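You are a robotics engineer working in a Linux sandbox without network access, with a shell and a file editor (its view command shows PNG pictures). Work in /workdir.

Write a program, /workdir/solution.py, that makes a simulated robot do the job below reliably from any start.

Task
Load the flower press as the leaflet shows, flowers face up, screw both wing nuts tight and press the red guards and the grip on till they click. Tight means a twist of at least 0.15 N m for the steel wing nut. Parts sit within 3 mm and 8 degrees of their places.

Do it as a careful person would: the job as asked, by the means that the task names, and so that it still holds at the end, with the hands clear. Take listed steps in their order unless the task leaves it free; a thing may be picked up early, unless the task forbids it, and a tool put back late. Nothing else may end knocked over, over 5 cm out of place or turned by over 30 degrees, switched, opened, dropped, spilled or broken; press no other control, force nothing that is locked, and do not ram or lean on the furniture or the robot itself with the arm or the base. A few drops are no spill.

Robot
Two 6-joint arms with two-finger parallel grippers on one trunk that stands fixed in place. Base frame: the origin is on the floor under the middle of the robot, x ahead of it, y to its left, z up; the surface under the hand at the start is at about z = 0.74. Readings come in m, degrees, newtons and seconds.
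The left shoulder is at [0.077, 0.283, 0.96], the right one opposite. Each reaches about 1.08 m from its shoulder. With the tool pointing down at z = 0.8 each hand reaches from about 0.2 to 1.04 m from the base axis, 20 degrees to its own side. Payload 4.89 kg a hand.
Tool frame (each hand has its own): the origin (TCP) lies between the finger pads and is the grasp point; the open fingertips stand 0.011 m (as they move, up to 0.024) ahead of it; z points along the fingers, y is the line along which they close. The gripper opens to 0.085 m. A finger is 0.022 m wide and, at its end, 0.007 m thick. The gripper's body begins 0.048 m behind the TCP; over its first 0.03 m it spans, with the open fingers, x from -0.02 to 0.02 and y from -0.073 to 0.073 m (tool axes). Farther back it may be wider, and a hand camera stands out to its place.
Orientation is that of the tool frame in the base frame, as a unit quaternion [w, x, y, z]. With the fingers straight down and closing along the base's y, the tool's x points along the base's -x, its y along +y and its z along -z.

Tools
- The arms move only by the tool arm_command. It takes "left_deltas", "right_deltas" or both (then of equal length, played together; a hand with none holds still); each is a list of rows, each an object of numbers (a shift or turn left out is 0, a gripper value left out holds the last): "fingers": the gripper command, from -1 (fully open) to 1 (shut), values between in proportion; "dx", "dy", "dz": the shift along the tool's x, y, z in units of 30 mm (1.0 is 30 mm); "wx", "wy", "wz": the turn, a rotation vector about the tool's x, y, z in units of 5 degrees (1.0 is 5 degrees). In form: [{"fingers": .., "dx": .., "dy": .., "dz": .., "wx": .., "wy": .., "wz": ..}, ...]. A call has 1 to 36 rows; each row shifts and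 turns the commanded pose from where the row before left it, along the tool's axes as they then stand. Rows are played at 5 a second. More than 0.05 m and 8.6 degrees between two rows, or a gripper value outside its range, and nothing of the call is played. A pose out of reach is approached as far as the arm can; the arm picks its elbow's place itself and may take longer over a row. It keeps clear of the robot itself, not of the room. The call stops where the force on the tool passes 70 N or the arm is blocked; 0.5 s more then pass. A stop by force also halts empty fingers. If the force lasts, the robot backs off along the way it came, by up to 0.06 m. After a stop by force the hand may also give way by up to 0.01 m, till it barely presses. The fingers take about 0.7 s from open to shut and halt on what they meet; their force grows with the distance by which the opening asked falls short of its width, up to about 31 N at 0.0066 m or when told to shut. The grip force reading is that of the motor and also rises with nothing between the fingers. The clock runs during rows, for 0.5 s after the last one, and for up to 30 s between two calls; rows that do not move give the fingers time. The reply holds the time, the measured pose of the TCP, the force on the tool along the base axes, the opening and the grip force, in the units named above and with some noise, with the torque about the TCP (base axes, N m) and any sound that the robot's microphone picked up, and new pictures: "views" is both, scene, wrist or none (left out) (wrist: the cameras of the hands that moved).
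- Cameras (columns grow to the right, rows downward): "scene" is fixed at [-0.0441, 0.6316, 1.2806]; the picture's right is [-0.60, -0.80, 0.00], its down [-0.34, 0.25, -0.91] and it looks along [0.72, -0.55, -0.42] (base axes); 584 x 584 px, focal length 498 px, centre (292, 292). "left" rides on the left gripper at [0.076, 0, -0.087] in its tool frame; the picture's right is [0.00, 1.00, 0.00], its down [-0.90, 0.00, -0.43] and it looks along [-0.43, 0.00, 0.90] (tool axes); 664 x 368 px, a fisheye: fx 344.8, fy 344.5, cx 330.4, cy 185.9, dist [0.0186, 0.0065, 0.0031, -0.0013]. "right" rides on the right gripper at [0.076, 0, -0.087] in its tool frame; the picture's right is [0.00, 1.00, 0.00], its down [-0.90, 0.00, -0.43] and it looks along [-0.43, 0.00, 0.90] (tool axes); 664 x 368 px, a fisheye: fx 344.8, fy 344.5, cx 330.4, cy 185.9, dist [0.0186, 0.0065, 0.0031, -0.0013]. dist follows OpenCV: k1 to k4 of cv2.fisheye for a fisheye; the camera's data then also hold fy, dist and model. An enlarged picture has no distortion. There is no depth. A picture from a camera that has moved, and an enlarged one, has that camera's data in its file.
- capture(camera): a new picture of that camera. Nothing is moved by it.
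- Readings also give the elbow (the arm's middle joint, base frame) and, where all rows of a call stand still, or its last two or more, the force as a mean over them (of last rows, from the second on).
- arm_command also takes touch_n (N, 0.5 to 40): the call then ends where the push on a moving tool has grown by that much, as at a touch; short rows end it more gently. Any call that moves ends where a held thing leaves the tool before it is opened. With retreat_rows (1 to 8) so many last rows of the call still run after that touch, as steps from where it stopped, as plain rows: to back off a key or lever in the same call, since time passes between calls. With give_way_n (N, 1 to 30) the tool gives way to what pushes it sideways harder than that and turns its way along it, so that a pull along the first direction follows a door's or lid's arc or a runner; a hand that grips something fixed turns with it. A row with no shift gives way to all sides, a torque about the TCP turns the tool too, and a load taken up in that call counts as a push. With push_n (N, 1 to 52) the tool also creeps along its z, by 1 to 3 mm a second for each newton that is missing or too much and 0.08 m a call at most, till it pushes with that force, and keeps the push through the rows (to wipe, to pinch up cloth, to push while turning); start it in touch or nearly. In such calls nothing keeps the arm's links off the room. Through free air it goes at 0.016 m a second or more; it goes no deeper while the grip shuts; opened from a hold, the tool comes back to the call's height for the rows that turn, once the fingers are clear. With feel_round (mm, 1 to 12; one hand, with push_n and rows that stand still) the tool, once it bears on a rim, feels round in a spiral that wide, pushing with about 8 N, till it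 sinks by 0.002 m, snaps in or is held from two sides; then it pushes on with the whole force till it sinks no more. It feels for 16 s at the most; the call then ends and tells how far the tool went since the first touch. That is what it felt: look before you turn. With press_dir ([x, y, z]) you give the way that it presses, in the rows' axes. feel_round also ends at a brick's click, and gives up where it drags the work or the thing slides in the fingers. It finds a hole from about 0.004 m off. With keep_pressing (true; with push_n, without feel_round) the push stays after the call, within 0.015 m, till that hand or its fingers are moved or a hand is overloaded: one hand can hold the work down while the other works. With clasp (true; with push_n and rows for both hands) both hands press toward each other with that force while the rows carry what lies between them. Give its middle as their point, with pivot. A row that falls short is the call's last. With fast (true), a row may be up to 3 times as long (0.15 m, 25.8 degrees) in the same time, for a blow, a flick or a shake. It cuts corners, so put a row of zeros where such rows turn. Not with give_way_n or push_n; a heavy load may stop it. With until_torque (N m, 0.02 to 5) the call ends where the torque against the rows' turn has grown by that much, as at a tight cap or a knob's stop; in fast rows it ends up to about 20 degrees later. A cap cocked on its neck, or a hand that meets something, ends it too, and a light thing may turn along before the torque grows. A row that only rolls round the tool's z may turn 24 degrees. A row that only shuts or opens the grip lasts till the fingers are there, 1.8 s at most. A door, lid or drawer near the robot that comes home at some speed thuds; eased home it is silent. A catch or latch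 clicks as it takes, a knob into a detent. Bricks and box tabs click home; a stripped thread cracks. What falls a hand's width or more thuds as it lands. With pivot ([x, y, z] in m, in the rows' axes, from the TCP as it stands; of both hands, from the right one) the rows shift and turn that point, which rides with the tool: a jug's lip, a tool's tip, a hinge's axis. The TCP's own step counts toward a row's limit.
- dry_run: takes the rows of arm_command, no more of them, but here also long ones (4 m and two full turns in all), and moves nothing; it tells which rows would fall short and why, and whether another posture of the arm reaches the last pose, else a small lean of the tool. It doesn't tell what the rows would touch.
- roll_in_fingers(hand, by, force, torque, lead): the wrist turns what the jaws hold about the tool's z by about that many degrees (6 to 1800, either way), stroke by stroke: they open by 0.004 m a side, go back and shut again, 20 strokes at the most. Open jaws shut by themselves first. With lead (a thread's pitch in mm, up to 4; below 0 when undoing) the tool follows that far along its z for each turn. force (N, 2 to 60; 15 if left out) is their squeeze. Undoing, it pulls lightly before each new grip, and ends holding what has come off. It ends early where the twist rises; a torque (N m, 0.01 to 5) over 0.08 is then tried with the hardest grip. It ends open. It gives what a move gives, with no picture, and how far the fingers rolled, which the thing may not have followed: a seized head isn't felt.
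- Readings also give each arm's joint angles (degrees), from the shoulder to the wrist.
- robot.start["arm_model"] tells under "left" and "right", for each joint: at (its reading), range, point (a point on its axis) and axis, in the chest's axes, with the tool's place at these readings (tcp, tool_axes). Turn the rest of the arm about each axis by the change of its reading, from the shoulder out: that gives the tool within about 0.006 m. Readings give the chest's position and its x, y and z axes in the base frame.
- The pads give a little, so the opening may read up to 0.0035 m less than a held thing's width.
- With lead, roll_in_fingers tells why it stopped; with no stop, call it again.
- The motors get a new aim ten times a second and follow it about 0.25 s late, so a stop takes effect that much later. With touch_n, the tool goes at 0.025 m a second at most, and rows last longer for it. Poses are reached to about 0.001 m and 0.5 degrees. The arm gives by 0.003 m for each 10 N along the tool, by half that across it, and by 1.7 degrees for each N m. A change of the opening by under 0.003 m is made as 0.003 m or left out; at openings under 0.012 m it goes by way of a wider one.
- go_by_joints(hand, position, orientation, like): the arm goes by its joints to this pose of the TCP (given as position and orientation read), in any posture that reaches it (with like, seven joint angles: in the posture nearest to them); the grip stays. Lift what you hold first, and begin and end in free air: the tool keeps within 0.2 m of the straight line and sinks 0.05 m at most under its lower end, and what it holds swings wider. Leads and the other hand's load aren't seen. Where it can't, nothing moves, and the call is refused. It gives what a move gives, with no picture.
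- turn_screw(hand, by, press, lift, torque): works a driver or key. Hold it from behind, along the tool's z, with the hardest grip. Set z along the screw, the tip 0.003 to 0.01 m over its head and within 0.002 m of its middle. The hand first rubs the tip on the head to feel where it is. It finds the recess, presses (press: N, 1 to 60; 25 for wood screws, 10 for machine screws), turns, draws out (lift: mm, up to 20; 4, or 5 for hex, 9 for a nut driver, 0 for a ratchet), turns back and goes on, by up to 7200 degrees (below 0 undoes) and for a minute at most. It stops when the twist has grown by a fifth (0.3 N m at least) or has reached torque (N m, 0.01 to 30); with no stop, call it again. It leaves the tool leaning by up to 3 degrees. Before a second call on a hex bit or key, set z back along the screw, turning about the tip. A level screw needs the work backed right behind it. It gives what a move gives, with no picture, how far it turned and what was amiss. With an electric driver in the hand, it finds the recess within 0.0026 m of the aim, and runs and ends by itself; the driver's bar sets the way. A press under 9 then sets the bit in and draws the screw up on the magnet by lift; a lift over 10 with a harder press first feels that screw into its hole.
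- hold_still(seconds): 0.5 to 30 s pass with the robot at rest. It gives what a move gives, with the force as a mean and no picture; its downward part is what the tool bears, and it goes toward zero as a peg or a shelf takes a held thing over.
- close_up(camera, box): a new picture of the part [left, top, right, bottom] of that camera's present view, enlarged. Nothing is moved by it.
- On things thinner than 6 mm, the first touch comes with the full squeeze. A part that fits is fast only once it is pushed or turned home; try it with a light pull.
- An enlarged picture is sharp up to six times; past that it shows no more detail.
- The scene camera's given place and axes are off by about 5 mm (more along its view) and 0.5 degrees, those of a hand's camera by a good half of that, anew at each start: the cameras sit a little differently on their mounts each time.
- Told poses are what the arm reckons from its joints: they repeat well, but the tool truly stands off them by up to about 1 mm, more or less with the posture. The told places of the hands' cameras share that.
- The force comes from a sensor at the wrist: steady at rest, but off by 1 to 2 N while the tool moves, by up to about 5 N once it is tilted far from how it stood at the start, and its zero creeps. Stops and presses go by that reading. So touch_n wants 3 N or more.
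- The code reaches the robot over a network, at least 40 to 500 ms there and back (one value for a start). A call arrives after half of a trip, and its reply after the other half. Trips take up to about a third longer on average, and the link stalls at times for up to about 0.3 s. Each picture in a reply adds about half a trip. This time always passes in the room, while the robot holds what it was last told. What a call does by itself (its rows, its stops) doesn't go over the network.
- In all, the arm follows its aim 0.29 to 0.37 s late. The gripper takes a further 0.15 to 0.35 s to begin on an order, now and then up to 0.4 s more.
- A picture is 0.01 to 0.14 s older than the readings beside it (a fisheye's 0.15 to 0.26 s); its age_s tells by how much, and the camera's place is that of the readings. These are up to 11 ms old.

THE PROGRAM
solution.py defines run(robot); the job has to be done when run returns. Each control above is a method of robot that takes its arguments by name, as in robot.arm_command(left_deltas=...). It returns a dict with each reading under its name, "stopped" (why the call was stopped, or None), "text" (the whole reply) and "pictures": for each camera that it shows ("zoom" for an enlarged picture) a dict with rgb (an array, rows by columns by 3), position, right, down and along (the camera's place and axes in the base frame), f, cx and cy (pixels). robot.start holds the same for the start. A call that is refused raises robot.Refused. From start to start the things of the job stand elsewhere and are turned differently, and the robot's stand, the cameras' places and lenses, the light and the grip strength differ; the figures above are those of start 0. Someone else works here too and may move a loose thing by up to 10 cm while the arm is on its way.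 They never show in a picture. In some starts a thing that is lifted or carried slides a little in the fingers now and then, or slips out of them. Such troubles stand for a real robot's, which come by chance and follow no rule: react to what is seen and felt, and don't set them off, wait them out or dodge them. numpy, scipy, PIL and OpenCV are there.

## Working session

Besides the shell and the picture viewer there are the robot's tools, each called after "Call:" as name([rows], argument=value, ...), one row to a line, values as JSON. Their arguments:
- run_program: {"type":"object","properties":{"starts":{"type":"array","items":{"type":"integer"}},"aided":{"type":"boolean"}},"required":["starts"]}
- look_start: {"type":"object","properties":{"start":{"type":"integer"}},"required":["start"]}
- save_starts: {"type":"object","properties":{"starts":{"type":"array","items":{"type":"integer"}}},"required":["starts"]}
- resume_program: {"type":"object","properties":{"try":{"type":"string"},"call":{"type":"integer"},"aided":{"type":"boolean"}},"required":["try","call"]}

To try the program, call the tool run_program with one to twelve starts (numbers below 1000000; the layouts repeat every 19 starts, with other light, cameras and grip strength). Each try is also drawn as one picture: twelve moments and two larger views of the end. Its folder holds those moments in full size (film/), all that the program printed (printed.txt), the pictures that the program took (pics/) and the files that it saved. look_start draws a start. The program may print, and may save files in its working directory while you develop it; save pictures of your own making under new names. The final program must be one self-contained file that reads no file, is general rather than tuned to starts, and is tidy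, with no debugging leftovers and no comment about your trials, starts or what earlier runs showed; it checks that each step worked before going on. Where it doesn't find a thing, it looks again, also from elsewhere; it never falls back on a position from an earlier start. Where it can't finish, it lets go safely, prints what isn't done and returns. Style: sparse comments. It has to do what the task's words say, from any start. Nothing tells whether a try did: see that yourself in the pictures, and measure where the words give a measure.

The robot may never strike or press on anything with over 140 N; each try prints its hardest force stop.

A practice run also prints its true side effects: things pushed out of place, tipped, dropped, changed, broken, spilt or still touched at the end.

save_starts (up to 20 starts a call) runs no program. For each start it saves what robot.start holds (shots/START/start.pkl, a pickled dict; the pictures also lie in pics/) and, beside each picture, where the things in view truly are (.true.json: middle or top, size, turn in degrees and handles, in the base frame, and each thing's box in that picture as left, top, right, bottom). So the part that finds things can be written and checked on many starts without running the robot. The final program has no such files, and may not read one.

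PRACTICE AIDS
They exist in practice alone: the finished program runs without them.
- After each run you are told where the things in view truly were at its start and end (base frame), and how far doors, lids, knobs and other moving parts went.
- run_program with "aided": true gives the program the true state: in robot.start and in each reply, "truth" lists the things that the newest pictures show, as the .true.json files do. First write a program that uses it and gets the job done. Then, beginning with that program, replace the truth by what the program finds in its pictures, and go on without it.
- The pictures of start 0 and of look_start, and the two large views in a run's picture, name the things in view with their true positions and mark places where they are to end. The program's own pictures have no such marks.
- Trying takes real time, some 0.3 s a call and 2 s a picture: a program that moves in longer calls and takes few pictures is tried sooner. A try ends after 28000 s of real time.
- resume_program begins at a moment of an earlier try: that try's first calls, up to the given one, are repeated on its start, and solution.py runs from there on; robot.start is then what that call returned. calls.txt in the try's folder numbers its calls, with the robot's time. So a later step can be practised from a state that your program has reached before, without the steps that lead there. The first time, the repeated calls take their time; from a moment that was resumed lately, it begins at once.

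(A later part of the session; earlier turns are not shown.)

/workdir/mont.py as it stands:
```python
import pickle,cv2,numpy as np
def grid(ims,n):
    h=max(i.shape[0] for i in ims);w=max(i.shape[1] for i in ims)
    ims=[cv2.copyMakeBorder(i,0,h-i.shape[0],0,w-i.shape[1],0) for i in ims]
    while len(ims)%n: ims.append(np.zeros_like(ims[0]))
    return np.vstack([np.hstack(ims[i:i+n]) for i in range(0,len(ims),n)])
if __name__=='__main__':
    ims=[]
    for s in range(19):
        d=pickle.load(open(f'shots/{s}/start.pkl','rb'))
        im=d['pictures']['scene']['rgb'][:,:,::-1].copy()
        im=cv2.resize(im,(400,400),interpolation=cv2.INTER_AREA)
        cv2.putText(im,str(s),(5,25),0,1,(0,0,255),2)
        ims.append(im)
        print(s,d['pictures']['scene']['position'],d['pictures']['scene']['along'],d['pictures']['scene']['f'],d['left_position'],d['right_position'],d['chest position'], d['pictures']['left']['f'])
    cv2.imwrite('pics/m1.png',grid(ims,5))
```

```bash
cd /workdir && cat src/a_geo.py src/b_cam.py src/c_shapes.py
```

```text
"""Loads the flower press, tightens its wing nuts and presses on the guards and the grip."""
import itertools

import cv2
import numpy as np
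from scipy import ndimage
from scipy.optimize import least_squares
from scipy.spatial.transform import Rotation

MM = 0.001
X, Y, Z = np.eye(3)


def unit(v):
    v = np.asarray(v, float)
    return v / (np.linalg.norm(v, axis=-1, keepdims=True) + 1e-12)


def turn(axis, degrees):
    return Rotation.from_rotvec(unit(axis) * np.radians(degrees)).as_matrix()


def swing(a, b):
    """The shortest turn that takes direction a to direction b."""
    return turn(np.cross(a, b), angle(a, b))


def angle(a, b):
    return np.degrees(np.arccos(np.clip(unit(a) @ unit(b), -1, 1)))


def wrap(degrees, period=360):
    return (degrees + period / 2) % period - period / 2


def heading(v):
    return np.degrees(np.arctan2(v[1], v[0]))


def apart(a, b):
    return float(np.linalg.norm(np.asarray(a)[:2] - np.asarray(b)[:2]))


class Pose:
    def __init__(self, p=(0, 0, 0), R=None):
        self.p = np.array(p, float)
        self.R = np.eye(3) if R is None else np.array(R, float)

    def __mul__(self, other):
        return Pose(self(other.p), self.R @ other.R)

    def __call__(self, points):
        return np.asarray(points, float) @ self.R.T + self.p

    def inverse(self):
        return Pose(-self.R.T @ self.p, self.R.T)

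    def shifted(self, by):
        return Pose(self.p + by, self.R)

    def nudged(self, step):
        """Moved by three millimetre and three degree values along and about its own axes."""
        return self * Pose(np.asarray(step[:3]) * MM, Rotation.from_rotvec(np.radians(step[3:])).as_matrix())


def downward(yaw=0.0, tilt=0.0):
    """Tool axes with the fingers down; a positive tilt swings them toward the camera's side."""
    return turn(Z, yaw) @ np.diag([-1.0, 1.0, -1.0]) @ turn(Y, tilt)


# ---------------------------------------------------------------- cameras

CAMERA_MOUNT = Pose([0.076, 0, -0.087], np.array([[0, 1, 0], [-0.9025, 0, -0.4308], [-0.4308, 0, 0.9025]]).T)


class View:
    def __init__(self, picture, error, tool=None, opening=None):
        axes = np.array([picture[k] for k in ('right', 'down', 'along')], float).T
        self.told = Pose(picture['position'], Rotation.from_matrix(axes).as_matrix())
        self.pose, self.tool, self.opening = self.told.nudged(error), tool, opening
        self.rgb = picture['rgb']
        self.f = picture['f']
        self.centre = np.array([picture['cx'], picture['cy']])
        self.dist = picture.get('dist')

    def project(self, points):
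        q = (points - self.pose.p) @ self.pose.R
        if self.dist is None:
            return self.centre + self.f * q[..., :2] / np.maximum(q[..., 2:], 1e-6)
        t = np.arctan2(np.linalg.norm(q[..., :2], axis=-1, keepdims=True), q[..., 2:])
        bend = 1 + sum(k * t ** (2 * i + 2) for i, k in enumerate(self.dist))
        return self.centre + self.f * t * bend * unit(q[..., :2])

    def rays(self, pixels):
        q = (np.asarray(pixels, float) - self.centre) / self.f
        return np.concatenate([q, np.ones_like(q[..., :1])], -1) @ self.pose.R.T

    def on_level(self, pixels, z):
        rays, eye = self.rays(pixels), self.pose.p
        return eye + rays * (z - eye[2]) / rays[..., 2:]


# ---------------------------------------------------------------- the parts (sizes in mm, z = 0 at each part's foot)

def ring(radius, z, x=0.0, n=28):
    t = np.linspace(0, 2 * np.pi, n, endpoint=False)
    return np.stack([x + radius * np.cos(t), radius * np.sin(t), np.full(n, float(z))], 1) * MM


def lathe(*profile, x=0.0):
    return np.vstack([ring(radius, z, x) for radius, z in profile])


def box(xs, ys, zs):
    return np.array(list(itertools.product(xs, ys, zs)), float) * MM


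def slab(length, width, height, corner):
    rounded = lathe((corner, 0), (corner, height))[::2]
    return np.vstack([rounded + offset for offset in box((corner - length / 2, length / 2 - corner),
                                                         (corner - width / 2, width / 2 - corner), (0,))])


def wing(side):
    outline = ((6.8, 2.4), (11.8, 4.3), (18.6, 12), (17.8, 17.7), (13.3, 17.7), (6.6, 9))
    return np.array([(side * x, y, z) for x, z in outline for y in (-1.8, 1.8)]) * MM


class Shape:
    """Convex pieces whose joint outline is seen, rims on its faces, screens that hide them, and further shapes."""

    def __init__(self, pieces, rims=(), screens=(), extras=()):
        self.pieces, self.rims, self.screens, self.extras = list(pieces), list(rims), list(screens), list(extras)
        self.points = np.vstack(self.pieces + self.screens)
        self.size = np.ptp(self.points, axis=0)
        self.middle = Z * (self.points[:, 2].min() + self.size[2] / 2)


STUD_X, STUD_TOP, BASE_TOP = 61, 100, 16
STUD_TIPS = box((-STUD_X, STUD_X), (0,), (STUD_TOP,))


def stud(foot, x=0.0):
    return Shape([lathe((2.85, foot), (2.85, STUD_TOP - 1.2), (1.8, STUD_TOP), x=x)], [ring(1.8, STUD_TOP, x)])


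def press_shape(level):
    """The press, loaded up to this level."""
    studs = [stud(level, x) for x in (-STUD_X, STUD_X)]
    load = [slab(158, 50, level, 2)] if level > BASE_TOP else []
    board = np.vstack([slab(170, 56, BASE_TOP - 1.5, 2), slab(167.5, 53.5, BASE_TOP, 2)])
    return Shape([board], screens=load + [s.points for s in studs], extras=studs)


SHAPES = {
    'base': press_shape(BASE_TOP),
    'sheet': Shape([slab(150, 45, 4, 2)], [ring(3.75, 4, x) for x in (-STUD_X, STUD_X)]),
    'top': Shape([slab(156, 48, 12, 3)], [ring(3.75, 12, x) for x in (-STUD_X, 0, STUD_X)]),
    'washer': Shape([lathe((11.6, 0), (12, 0.4), (12, 4.6), (11.6, 5))], [ring(4.4, 0), ring(4.4, 5)]),
    'nut': Shape([lathe((7.2, 0), (7.2, 9)), wing(-1), wing(1)], [ring(3.1, 0), ring(3.1, 9)]),
    'guard': Shape([lathe((7, 0), (7, 13), (4, 16))], [ring(4, 16)]),
    'grip': Shape([lathe((3, 0), (3.9, 1), (3.9, 10)), lathe((8, 10), (8, 18.2)),
                   lathe((8, 18.2), (14, 22.2), (14, 30), (9.3, 35))], [ring(9.3, 35)]),
    'block': Shape([slab(48, 29, 18, 2)], [ring(4.6, 18)]),
}


def finger_reach(opening):
    """How far the fingertips stand ahead of the TCP."""
    return 0.011 + 0.0572 * (np.sqrt(1 - ((opening / 2 - 0.0052) / 0.0572) ** 2) - 0.758)


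def gripper_boxes(opening):
    """The hand as boxes (x range, y range, z range in mm of the tool frame)."""
    half, tip = opening / 2 / MM, finger_reach(opening) / MM
    boxes = [((-20, 20), (-45, 45), (-78, -48)), ((-40, 40), (-45, 45), (-300, -78)), ((40, 98), (-18, 18), (-112, -70))]
    for s in (-1, 1):
        boxes += [((-11, 11), sorted((s * half, s * (half + 7.5))), (tip - 38, tip)),
                  ((-9, 9), sorted((s * half, s * (half + 14))), (tip - 38, tip - 7)),
                  ((-14, 14), sorted((s * half, s * (half + 31))), (-75, tip - 36))]
    return boxes
```

```bash
cd /workdir && cat src/d_fit.py src/f_arm.py
```

```text
# ---------------------------------------------------------------- fitting a shape to the edges in pictures

def covered(view, pieces, margin=0):
    """A mask of the pixels that these convex pieces (base frame) cover."""
    mask = np.zeros(view.rgb.shape[:2], np.uint8)
    camera = view.pose
    for piece in pieces:
        piece = piece[(piece - camera.p) @ camera.R[:, 2] > 0.005]
        if len(piece) > 2:
            pixels = np.clip(view.project(piece), -9000, 9000)
            cv2.fillConvexPoly(mask, cv2.convexHull(np.round(pixels * 8).astype(np.int32)), 1, shift=3)
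    if margin:
        mask = ndimage.maximum_filter(mask, 2 * int(margin) + 1)
    return mask > 0


def lookup(image, pixels, outside=0):
    x, y = np.moveaxis(np.round(pixels).astype(int), -1, 0)
    inside = (x >= 0) & (y >= 0) & (x < image.shape[1]) & (y < image.shape[0])
    return np.where(inside, image[np.where(inside, y, 0), np.where(inside, x, 0)], outside)


def prepare(view, hiding=()):
    """Adds to a view its smoothed picture and the mask of what the hand and its load hide."""
    boxes = gripper_boxes(view.opening)
    hand = [view.tool(box(*b)) for b in boxes[:1] + boxes[3:]]
    view.hidden = covered(view, hand + list(hiding), max(3, view.f * 0.008))
    view.smooth = cv2.GaussianBlur(np.sqrt(view.rgb.astype(np.float32) + 8) * 16, (0, 0), 0.9)
    return view


def hull(piece, pose, view):
    pixels = view.project(pose(piece)).astype(np.float32)
    order = cv2.convexHull(pixels, returnPoints=False)[:, 0]
    return piece[order], pixels[order]


def within(polygon, pixels, margin):
    sides = np.roll(polygon, -1, 0) - polygon
    inward = unit(sides[:, ::-1] * [-1, 1])
    return (np.einsum('psk,sk->ps', pixels[:, None] - polygon, inward) > -margin).all(1)


def outline(shape, pose, view, samples=260):
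    """Points (part frame) on the visible outline and rims, with their normals in the picture."""
    solids = [hull(piece, pose, view) for piece in shape.pieces]
    screens = [hull(piece, pose, view)[1] for piece in shape.screens]
    eye = pose.inverse()(view.pose.p)
    loops = solids + [(rim, view.project(pose(rim))) for rim in shape.rims
                      if unit(eye - rim[0])[2] * np.sign(rim[0, 2] - shape.middle[2] + 1e-6) > 0.15]
    lengths = [np.linalg.norm(np.roll(pixels, -1, 0) - pixels, axis=1) for _, pixels in loops]
    spacing = sum(map(np.sum, lengths)) / samples
    found = [outline(extra, pose, view, samples // 3) for extra in shape.extras]
    for i, ((corners, pixels), length) in enumerate(zip(loops, lengths)):
        ends, solid = np.cumsum(length), i < len(solids)
        along = np.arange(0, ends[-1], max(1.5, spacing if solid else spacing / 3))
        k = np.searchsorted(ends, along, side='right')
        after = (k + 1) % len(corners)
        share = 1 - (ends[k] - along) / (length[k] + 1e-9)
        points = corners[k] + share[:, None] * (corners[after] - corners[k])
        seen = view.project(pose(points))
        keep = ~lookup(view.hidden, seen, True)
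        for other in screens + [polygon for j, (_, polygon) in enumerate(solids) if solid and j != i]:
            keep &= ~within(other, seen, 1.5)
        found.append((points[keep], unit((pixels[after] - pixels[k])[:, ::-1] * [1, -1])[keep]))
    return tuple(map(np.vstack, zip(*found)))


def find_edges(view, pixels, normals, reach):
    """For each point: where along its normal, within reach pixels, the best edge lies, and its strength."""
    stride = max(0.5, reach / 12)
    offsets = np.arange(-reach - 3 * stride, reach + 3.1 * stride, stride)
    profile = 0
    for side in (-1.5, 0, 1.5):
        at = pixels[:, None] + normals[:, None] * offsets[:, None] + (normals[:, ::-1] * [side, -side])[:, None]
        profile = profile + cv2.remap(view.smooth, at.astype(np.float32), None, cv2.INTER_LINEAR,
                                      borderMode=cv2.BORDER_REPLICATE) / 3
    slope = ndimage.gaussian_filter1d(profile, 0.8, axis=1, order=1) / stride
    grey = slope.mean(2, keepdims=True)
    slope = np.sqrt(grey[..., 0] ** 2 + 3 * np.sum((slope - grey) ** 2, 2))
    peaks = (slope[:, 1:-1] >= slope[:, :-2]) & (slope[:, 1:-1] > slope[:, 2:])
    merit = np.sqrt(slope[:, 1:-1]) * peaks * np.exp(-0.5 * (offsets[1:-1] / reach) ** 2)
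    k, rows = merit.argmax(1) + 1, np.arange(len(pixels))
    a, b, c = slope[rows, k - 1], slope[rows, k], slope[rows, k + 1]
    shift = np.clip(0.5 * (a - c) / np.minimum(a - 2 * b + c, -1e-6), -0.5, 0.5)
    return offsets[k] + shift * stride, b * peaks[rows, k - 1]


def edge_marks(shape, pose, view, reach):
    """Outline points, their normals, the edges found within reach (m), and pixels per metre."""
    points, normals = outline(shape, pose, view)
    if len(points) < 8:
        return None
    pixels = view.project(pose(points))
    scale = view.f / max(0.02, np.mean((pose(points) - view.pose.p) @ view.pose.R[:, 2]))
    offset, strength = find_edges(view, pixels, normals, max(2.0, reach * scale))
    return points, normals, pixels + normals * offset[:, None], np.minimum(1, strength / 2), scale


def misfit(marks, pose, view):
    points, normals, edges, weight, scale = marks
    return np.sum((view.project(pose(points)) - edges) * normals, 1) / scale


def fit(shape, pose, views, freedom, reaches=(4, 2.5, 1.5, 1, 0.6)):
    """The pose that best lays the shape on the edges, and the share of its outline that lies on one.

    freedom: how far the first pose may be off, in mm along and degrees about the part's axes.
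    """
    first, freedom = pose * Pose(shape.middle), np.maximum(freedom, 1e-3)
    place = lambda step: first.nudged(step * freedom) * Pose(-shape.middle)
    step = np.zeros(6)
    for reach in np.array(reaches) * MM:
        found = [(m, v) for v in views for m in [edge_marks(shape, place(step), v, reach)] if m]
        if not found:
            return pose, 0.0
        errors = lambda s: np.concatenate([misfit(m, p, v) for p in [place(s)] for m, v in found]) / (0.35 * reach)
        strength = np.concatenate([m[3] for m, _ in found])
        slopes = np.stack([errors(step + 0.01 * e) for e in np.eye(6)], 1)
        now = errors(step)
        slopes, change = (slopes - now[:, None]) / 0.01, np.zeros(6)
        for _ in range(6):
            weighted = slopes.T * (0.1 * strength / (1 + (now + slopes @ change) ** 2) ** 2)
            change = -np.linalg.solve(weighted @ slopes + np.eye(6), weighted @ now + step)
        step = step + change
    return place(step), agreement(shape, place(step), views)


def agreement(shape, pose, views):
    hits = []
    for view in views:
        marks = edge_marks(shape, pose, view, 2.5 * MM)
        if marks:
            near = np.abs(misfit(marks, pose, view)) < max(0.5 * MM, 1 / marks[4])
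            hits.append(near * marks[3])
    return float(np.concatenate(hits).mean()) if hits else 0.0


# ---------------------------------------------------------------- one arm

SHOULDER = np.array([0.06, 0.42, 0.96])
STILL = {'dx': 0.0}


class Trouble(Exception):
    """A step did not work; the job looks again and goes on from what it sees."""


def lean_and_yaw(R):
    return R[:, 2], heading(-(swing(-Z, R[:, 2]).T @ R)[:, 0])


class Arm:
    def __init__(self, robot, name):
        self.robot, self.name = robot, name
        self.side = 1 if name == 'left' else -1
        self.lens = robot.start['pictures'].get(name) or dict(f=344.8,cx=330.4,cy=185.9,dist=[0.0186,0.0065,0.0031,-0.0013])
        self.camera_error = np.zeros(6)
        self.read(robot.start)
        self.aim = self.pose

    def read(self, reply):
        get = lambda key: reply[f'{self.name}_{key}']
        w, x, y, z = get('orientation')
        self.pose = Pose(get('position'), Rotation.from_quat([x, y, z, w]).as_matrix())
        self.force, self.moment = np.array(get('contact_force')), np.array(get('moment'))
        self.opening, self.squeeze, self.reply = get('grip_width'), get('grip_force'), reply

    def posture(self, pose):
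        """The shoulder's distance to the wrist, the wrist's roll and the arm's heading at this pose."""
        z = pose.R[:, 2]
        wrist = pose.p - 0.242 * z - SHOULDER * [1, self.side, 1]
        azimuth = heading(wrist) + self.side * np.degrees(np.arcsin(min(1, 0.134 / np.hypot(*wrist[:2]))))
        out, across = turn(Z, azimuth) @ X, turn(Z, azimuth) @ Y
        link = unit(np.cross(z, across))
        wrist = wrist - 0.1 * link
        roll = np.degrees(np.arctan2(pose.R[:, 1] @ link, -pose.R[:, 0] @ link))
        return np.hypot(wrist @ out, wrist[2]), roll, azimuth

    def reaches(self, *poses):
        return all(0.25 < stretch < 0.803 and abs(roll) < 162 for stretch, roll, _ in map(self.posture, poses))

    def path(self, start, goal, step=0.04, degrees=8):
        """Poses along a straight line, turning the way that the wrist's range allows."""
        ends = []
        for pose in (start, goal):
            lean, yaw = lean_and_yaw(pose.R)
            _, roll, azimuth = self.posture(pose)
            ends.append((lean, azimuth - roll + wrap(yaw - azimuth + roll)))
        (lean0, yaw0), (lean1, yaw1) = ends
        leaning = angle(lean0, lean1)
        spin = np.hypot(leaning, abs(yaw1 - yaw0) + leaning * angle(lean0, -Z) / 100)
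        count = int(np.ceil(max(np.linalg.norm(goal.p - start.p) / step, spin / degrees, 1e-6)))
        return [Pose(start.p + t * (goal.p - start.p),
                     swing(-Z, turn(np.cross(lean0, lean1), t * leaning) @ lean0) @ downward(yaw0 + t * (yaw1 - yaw0)))
                for t in np.arange(1, count + 1) / count]

    def follow(self, poses, opening=None, still=1, **options):
        """Plays the poses as rows. Returns why the arm stopped early, or None."""
        rows, first, poses = [], self.aim, list(poses)
        poses += (poses or [self.aim])[-1:] * still
        for a, b in zip([self.aim] + poses, poses):
            d = a.inverse() * b
            values = np.concatenate([d.p / 0.03, np.degrees(Rotation.from_matrix(d.R).as_rotvec()) / 5])
            rows.append(dict(zip(('dx', 'dy', 'dz', 'wx', 'wy', 'wz'), np.round(values, 6).tolist())))
        if opening is not None:
            rows[0]['fingers'] = float(np.clip(1 - 2 * opening / 0.085, -1, 1))
        for i in range(0, len(rows), 36):
            self.read(self.robot.arm_command(**{self.name + '_deltas': rows[i:i + 36]}, **options))
            if self.reply['stopped']:
                self.aim = self.pose
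                if 'touch_n' in options and 'push_n' not in options:
                    near = min(poses, key=lambda pose: np.linalg.norm(pose.p - self.pose.p))
                    way = unit(poses[-1].p - first.p)
                    self.aim = near.shifted(way * (way @ (self.pose.p - near.p)))
                return self.reply['stopped']
        self.aim = self.pose if 'push_n' in options else poses[-1]
        return None

    def move(self, goal, opening=None, step=0.04, **options):
        return self.follow(self.path(self.aim, goal, step), opening, **options)

    def settle(self, goal):
        """Moves to the goal and corrects what the arm misses it by."""
        self.move(goal)
        for tolerance in (0.45, 0.55, 0.65, 0.75, 0.85):
            miss = goal.inverse() * self.pose
            spin = np.degrees(Rotation.from_matrix(miss.R).as_rotvec())
            shift = self.pose.p - goal.p
            shifted = max(np.hypot(*shift[:2]), abs(shift[2]) / 1.5) > tolerance * MM
            turned = max(abs(spin[2]) * 2, np.hypot(*spin[:2])) > tolerance
            if not (shifted or turned):
                break
            self.aim = Pose(self.pose.p if shifted else goal.p, self.pose.R if turned else goal.R)
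            self.move(goal)

    def grip(self, opening):
        self.follow([self.aim], opening, still=0)
        return self.opening

    def look(self, at=None, width=None, hiding=()):
        """An enlarged picture about this point, about width metres across."""
        centre, half = np.array([332.0, 184.0]), 184
        if at is not None:
            camera = (self.pose * CAMERA_MOUNT).nudged(self.camera_error)
            lens = View(dict(self.lens, rgb=None, position=camera.p, right=camera.R[:, 0], down=camera.R[:, 1],
                             along=camera.R[:, 2]), np.zeros(6))
            if width:
                half = int(np.clip(lens.f * width / 2 / np.linalg.norm(at - camera.p), 56, 184))
            centre = np.clip(lens.project(at), half, [664 - half, 368 - half]).round()
        reply = self.robot.close_up(camera=self.name, box=[int(v) for v in (*(centre - half), *(centre + half))])
        return prepare(View(reply['pictures']['zoom'], self.camera_error, self.pose, self.opening), hiding)
```

```bash
cd /workdir && cat dev/dbg.py dev/x.py dev/common.py dev/truth.py dev/g.py; for f in e6 e9 e11; do echo "#### $f"; cat dev/$f.py; done
```

```text
import pickle,time,sys
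LOG=[]
_look=Arm.look
def _dlook(self,*a,**k):
    v=_look(self,*a,**k)
    v.n=len(LOG)
    LOG.append(dict(position=v.told.p,right=v.told.R[:,0],down=v.told.R[:,1],along=v.told.R[:,2],f=v.f,cx=v.centre[0],cy=v.centre[1],
        enc=cv2.imencode('.jpg',v.rgb,[1,96,cv2.IMWRITE_JPEG_SAMPLING_FACTOR,cv2.IMWRITE_JPEG_SAMPLING_FACTOR_444])[1],tag=sys._getframe(1).f_code.co_name,hand=self.name,tool=(v.tool.p,v.tool.R),opening=v.opening,error=self.camera_error.copy(),time=self.reply['time']))
    return v
Arm.look=_dlook
def dump(): pickle.dump(LOG,open('log.pkl','wb'))
def st(a,tag=''):
    z,y=lean_and_yaw(a.pose.R)
    print(tag,'t',a.reply['time'],'p',(a.pose.p*1000).round(1),'z',z[:2].round(3),'yaw %.1f'%y,'F',a.force,'M',a.moment,'w',a.opening,a.squeeze,'|'.join(l for l in a.reply['text'].split('\n') if not l.startswith(('left','right','chest','time'))))
def ps(p): return '%s yaw %.2f z %s'%((p.p*1000).round(2),heading(p.R[:,0]),p.R[:,2].round(3))
def draw(v,shape,pose,im=None,col=(255,0,255)):
    im=v.rgb.copy() if im is None else im
    pts,n=outline(shape,pose,v)
    for u in v.project(pose(pts)): cv2.circle(im,(int(u[0]*16),int(u[1]*16)),12,col,-1,cv2.LINE_AA,4)
    return im
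def show(name,v,*sp):
    im=v.rgb.copy()
    for s,p in sp: im=draw(v,s,p,im)
    cv2.imwrite(name+'.png',im[:,:,::-1])
def scene(robot,name,P,half=50):
    c=View(robot.capture(camera='scene')['pictures']['scene'],np.zeros(6)); u=np.clip(c.project(np.array(P)),half,584-half)
    cv2.imwrite(name+'.png',robot.close_up(camera='scene',box=[int(x) for x in (*(u-half),*(u+half))])['pictures']['zoom']['rgb'][:,:,::-1])
def eye(p,R): return Pose(np.array(p)-R@CAMERA_MOUNT.p,R)
ERR={'right':[1.45,-1.03,-4.7,0.27,0.03,0.23],'left':[0.62,1.12,-3.7,-0.02,0.18,-0.09]}
def arms(robot):
    A=[Arm(robot,'left'),Arm(robot,'right')]
    for a in A: a.camera_error[:]=ERR[a.name]
    return A
def park(a): a.move(Pose([a.aim.p[0],a.aim.p[1],max(a.aim.p[2],.9)],a.aim.R)); a.move(Pose([.62,.33*a.side,.92],downward()),opening=.085)
def seebase(a,base,level):
    a.move(eye(base([-.07,0,.25]),downward(heading(base.R[:,0])))); v=a.look()
    b,q=fit(press_shape(level),base,[v],[3,3,2,.1,.1,3]); print(a.name,'base',ps(b),round(q,2)); return b,v
def views3(a,p,h=.15,yaw=0,w=.08):
    V=[]
    for d in ((-.11,0),(-.02,.07),(-.02,-.07)):
        a.move(eye(np.array(p)+turn(Z,yaw)@[d[0],d[1],h],downward(yaw))); V.append(a.look(np.array(p),w))
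    return V
def best(sh,p,Rs,V,free,reaches=(4,2.5,1.5,1,.6)):
    out=[fit(sh,Pose(p,R)*Pose(-sh.middle),V,free,reaches) for R in Rs]
    return max(out,key=lambda t:t[1])
BASE=Pose([.7953,.0182,.74],turn(Z,-12.77)); LEVEL=63
def frame(y,z):
    z=unit(z); y=unit(y-z*(y@z)); return np.stack([np.cross(y,z),y,z],1)
side=lambda y: turn(Z,y)@turn(X,90)
def up(a,z=.88): a.move(Pose([a.aim.p[0],a.aim.p[1],max(z,a.aim.p[2])],a.aim.R))
def over(a,G,back=.04,opening=None):
    P=G.shifted(-G.R[:,2]*back); up(a); a.move(Pose([P.p[0],P.p[1],max(.88,P.p[2])],P.R),opening); a.move(P)
def tr(robot,*names):
    r=robot.capture(camera='scene')
    T=r['truth']; T=T['things'] if isinstance(T,dict) else T
    return [(t['name'][-4:],t['centre'],t['yaw']) for t in T if any(n in t['name'] for n in names)]
def spin(a,d,n=8,lead=0): return [a.aim*Pose([0,0,lead*d/360*j/n],turn(Z,d*j/n)) for j in range(1,n+1)]
def sounds(a): return [l[:90] for l in a.reply['text'].split('\n') if not l.startswith(('left','right','chest','time'))]
def stop_at(h,base,end):
    z=unit(base.R@[-.35*end,.45*end,-.82]); Rs=frame(base.R@[0,end,0],z)
    if Rs[2,0]<0: Rs=Rs@turn(Z,180)
    G=Pose(base([.065*end,-.034*end,.042])-z*.024,Rs); print('stop',np.round(h.posture(G),2))
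    over(h,G,.05,0.0); h.move(G,step=.004,touch_n=4)
def strokes(robot,a,S,yaw,fast):
    G=Pose(S+Z*(.073+finger_reach(.018)),downward(yaw)); print('fork',np.round(a.posture(G),2),np.round(a.posture(G*Pose(R=turn(Z,180))),2))
    a.move(G,.046); a.settle(G)
    for k in range(20):
        a.grip(.018); s=a.follow(spin(a,180,9 if k<fast else 36),until_torque=.25)
        print(k,a.reply['time'],(a.pose.p*1000).round(1),'%.0f'%lean_and_yaw(a.pose.R)[1],a.opening,a.moment[2],sounds(a))
        if s:
            for j in range(8):
                a.follow(spin(a,1,1),still=3); print('    ',a.opening,a.squeeze,a.moment[2],sounds(a))
                if a.moment[2]>.4: break
            a.grip(.046); return
        a.grip(.046); a.move(G)
import sys,pickle,glob,time
sys.path.insert(0,'/workdir')
from mont import grid
for f in sorted(glob.glob('/workdir/src/[a-d]_*.py')): exec(compile(open(f).read(),f,'exec'))
def load(run,errors=None):
    L=pickle.load(open(f'/workdir/runs/{run}/log.pkl','rb'))
    err=errors or {'left':np.zeros(6),'right':np.zeros(6)}
    out=[]
    for p in L:
        if 'rgb' not in p: p['rgb']=cv2.imdecode(p['enc'],1)
        v=View(p,p['error'] if 'error' in p and errors is None else err[p['hand']],Pose(*p['tool']),p['opening']); v.tag=p['tag']; v.hand=p['hand']; v.pic=p; out.append(v)
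    return out,err
def save(name,ims,n=1,w=None):
    if w: ims=[cv2.resize(i,None,fx=w/i.shape[1],fy=w/i.shape[1],interpolation=cv2.INTER_AREA) for i in ims]
    cv2.imwrite(f'/workdir/pics/{name}.png',grid([np.ascontiguousarray(i[:,:,::-1]) for i in ims],n))
def draw(v,shape,pose,im=None,col=(255,0,255)):
    im=v.rgb.copy() if im is None else im
    pts,n=outline(shape,pose,v)
    for u in v.project(pose(pts)): cv2.circle(im,(int(u[0]*16),int(u[1]*16)),12,col,-1,cv2.LINE_AA,4)
    return im
def crop(v,im,P,half=0.1,out=400):
    u=v.project(np.array(P)); h=int(half*v.f/((P-v.pose.p)@v.pose.R[:,2]))
    return cv2.resize(cv2.getRectSubPix(im,(2*h,2*h),(float(u[0]),float(u[1]))),(out,out),interpolation=cv2.INTER_CUBIC)
def ps(p): return '%s yaw %.2f z %s'%((p.p*1000).round(2),heading(p.R[:,0]),p.R[:,2].round(3))
import json,numpy as np
def truth(s):
    seen={}
    for c in ['scene','left','right']:
        for t in json.load(open(f'/workdir/shots/{s}/pics/000_{c}.true.json'))['things']: seen[(t['name'],tuple(t['centre']))]=t
    return list(seen.values())
import sys,cv2,numpy as np
sys.path.insert(0,'/workdir')
from mont import grid
# usage: g.py out ncols maxw files...
out,n,w=sys.argv[1],int(sys.argv[2]),int(sys.argv[3])
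ims=[]
for f in sys.argv[4:]:
    im=cv2.imread(f); k=w/im.shape[1]
    if k!=1: im=cv2.resize(im,None,fx=k,fy=k,interpolation=cv2.INTER_AREA)
    cv2.putText(im,f.split('/')[-1][:-4],(3,14),0,0.5,(255,0,255),1); ims.append(im)
cv2.imwrite(out,grid(ims,n))
#### e6
def run(robot):
  try:
    L,R=arms(robot)
    base=Pose([.796,.019,.74],turn(Z,-13)); level=16
    D=[(.797,.131,-2),(.794,.22,0),(.766,.283,0),(.762,.359,-3),(.8,.449,-11)]
    B=[(.78,-.36,-3),(.766,-.188,-13),(.762,-.279,2),(.779,-.46,21),(.879,-.143,-42)]
    base,_=seebase(L,base,16)
    for i in range(10):
        a=(L,R)[i%2]; x,y,yaw=(D,B)[i%2][i//2]; sh=SHAPES['top' if i==9 else 'sheet']; W=sh.size[1]
        P=Pose([x,y,.75 if i<9 else .746],turn(Z,yaw))
        a.move(eye(P([-.07,0,.23]),downward(yaw))); v=a.look(); P,q=fit(sh,P,[v],[5,5,4,3,5,3],(6,4,2.5,1.5,1,.6))
        under=.005 if i<9 else 0.0
        g=lambda: P*Pose([.010,0,-under+finger_reach(W)],downward(0))
        a.move(g().shifted(Z*.03),opening=W+.01); v=a.look(); P,q=fit(sh,P,[v],[3,3,2,1,1,3]); G=g()
        a.settle(G.shifted(Z*.012)); s=a.move(G,step=.002,touch_n=4)
        a.grip(0); plan=a.pose.inverse()*P; w0=a.opening,a.squeeze
        a.move(G.shifted(Z*.125)); v=a.look(); Q,q=fit(sh,a.pose*plan,[v],[3,3,3,2,3,3]); held=a.pose.inverse()*Q
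        print(i,'touch' if s else '',w0,a.opening,'plan',(plan.p*1000).round(1),'held',ps(held),round(q,2))
        if q<.6: return
        goal=lambda z: base*Pose([0,0,z])*held.inverse()
        a.settle(goal(.107)); v=a.look(); Q,q=fit(sh,a.pose*held,[v],[3,3,3,2,3,3]); held=a.pose.inverse()*Q
        print('      hover',a.opening,ps(held),round(q,2))
        if q<.6: return
        a.settle(goal(.103))
        s=a.move(goal(.090),step=.0015,touch_n=4)
        if s: st(a,'thread'); return
        s=a.move(goal(level*MM+under+.002),step=.005,touch_n=6)
        if s: st(a,'slide')
        a.grip(W+.012); a.move(goal(.115)); level+=sh.size[2]/MM
        base,v=seebase(a,base,level)
        if i==9: show('end%d'%i,v,(press_shape(level),base))
        park(a)
  finally: dump()
#### e9
def run(robot):
  try:
    L,R=arms(robot); a=L; sh=SHAPES['washer']
    for i,p in enumerate([(.629,.331,.747),(.643,.437,.749)]):
        V=views3(a,p)
        P,q=best(sh,p,[np.eye(3)]+[turn(turn(Z,k)@X,28) for k in range(0,360,90)],V,[3,3,3,20,20,.1])
        print('washer',ps(P),round(q,2),(P(sh.middle)*1000).round(1))
        for k,v in enumerate(V): show('w%d%d'%(i,k),v,(sh,P))
        n=P.R[:,2]; Rg=frame(np.cross(n,Z),-n)
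        if Rg[2,0]<0: Rg=Rg@turn(Z,180)
        G=Pose(P.p+n*(.0008+finger_reach(.024)),Rg); print(a.posture(G))
        a.move(G.shifted(n*.05),opening=.034); a.settle(G.shifted(n*.01)); s=a.move(G.shifted(-n*.004),step=.0015,touch_n=4)
        st(a,'down'); print('under',(a.pose.inverse()*P).p[2]-finger_reach(.034))
        if s: a.move(a.aim.shifted(n*.001))
        a.grip(0); held=a.pose.inverse()*P; print('plan',ps(held),a.opening)
        a.move(G.shifted(n*.03)); 
        S=BASE*Pose([(-.061,.061)[i],0,0])
        T=Pose(S.p+Z*.14,downward(-60)); a.move(Pose([a.aim.p[0],a.aim.p[1],.88],a.aim.R)); a.move(T)
        v=a.look(a.pose(held.p),.05); Q,q=fit(sh,a.pose*held,[v],[2,2,1,5,5,.1]); held=a.pose.inverse()*Q; show('wh%d'%i,v,(sh,Q))
        print('held',ps(held),round(q,2),a.opening)
        if q<.4: return
        Rt=swing(T.R@held.R[:,2],Z)@T.R
        goal=lambda z: Pose(S.p+Z*z-Rt@held.p,Rt)
        a.settle(goal(.103)); v=a.look(S.p+Z*.1,.05); show('wa%d'%i,v,(sh,a.pose*held),(stud(LEVEL),S))
        s=a.move(goal(.090),step=.0015,touch_n=4)
        if s: st(a,'thread'); return
        s=a.move(goal(LEVEL*MM-.003),step=.002,touch_n=4); st(a,'seat'); print(ps(S.inverse()*a.pose*held))
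        a.move(a.aim.shifted(Z*.001)); a.grip(.035); a.move(goal(.115)); park(a)
  finally: dump()
#### e11
def run(robot):
  try:
    L,R=arms(robot); a=R; sh=SHAPES['nut']
    for i,(p,yaw,th,cam) in enumerate([((.647,-.176,.7472),57,35,1),((.647,-.42,.7472),-74,55,-1)]):
        V=views3(a,p); P,q=best(sh,p,[side(yaw)],V,[3,3,3,8,8,8]); P=P.shifted(Z*(.7472-P(sh.middle)[2]))
        ax=unit(P.R[:,2]*[1,1,0]); t=np.radians(th); z=-np.cos(t)*Z-np.sin(t)*ax; x=cam*(np.cos(t)*ax-np.sin(t)*Z)
        Rg=frame(np.cross(z,x),z); C=P([0,0,.013])
        # contact point relative to the finger's lowest corner
        dx,dz=(5.5,4.3) if th<45 else (4.5,4.7)
        G=Pose(C-Rg@[cam*(11-dx)*MM,0,finger_reach(.037)-dz*MM],Rg); print(a.posture(G))
        over(a,G,.03,.047); a.settle(G.shifted(Z*.008)); s=a.move(G.shifted(-Z*.003),step=.0015,touch_n=4); st(a,'down'); print((a.pose.p-G.p)*1000)
        if s: a.move(a.aim.shifted(Z*.001))
        a.grip(0); held=a.pose.inverse()*P; print('plan',ps(held),a.opening)
        s=a.move(a.aim.shifted(Z*.05)); print(s)
        Rt=downward(-40,90-th) if cam>0 else downward(20,-(90-th))
        spot=np.array([p[0]-.01,p[1],.74])
        Rt=swing(Rt@held.R[:,2],Z)@Rt
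        goal=lambda h: Pose(spot+Z*h-Rt@held.p,Rt)
        print(a.posture(goal(0))); s=a.move(goal(.05)); print(s)
        v=a.look(a.pose(held(sh.middle)),.06); Q,q=fit(sh,a.pose*held,[v],[2,1,2,8,3,3]); held=a.pose.inverse()*Q; show('nh%d'%i,v,(sh,Q)); print('held',ps(held),round(q,2),a.opening)
        Rt=swing(Rt@held.R[:,2],Z)@Rt
        a.move(goal(.008)); s=a.move(goal(-.004),step=.0015,touch_n=4); st(a,'set'); Q=a.pose*held; print(ps(Q))
        a.grip(.05); a.move(a.aim.shifted(Z*.05)); up(a)
        V=views3(a,Q(sh.middle)); P,q=fit(sh,Q,V,[3,3,3,5,5,8]); print('stands',ps(P),q); show('ns%d'%i,V[0],(sh,P))
    park(a)
  finally: dump()
```

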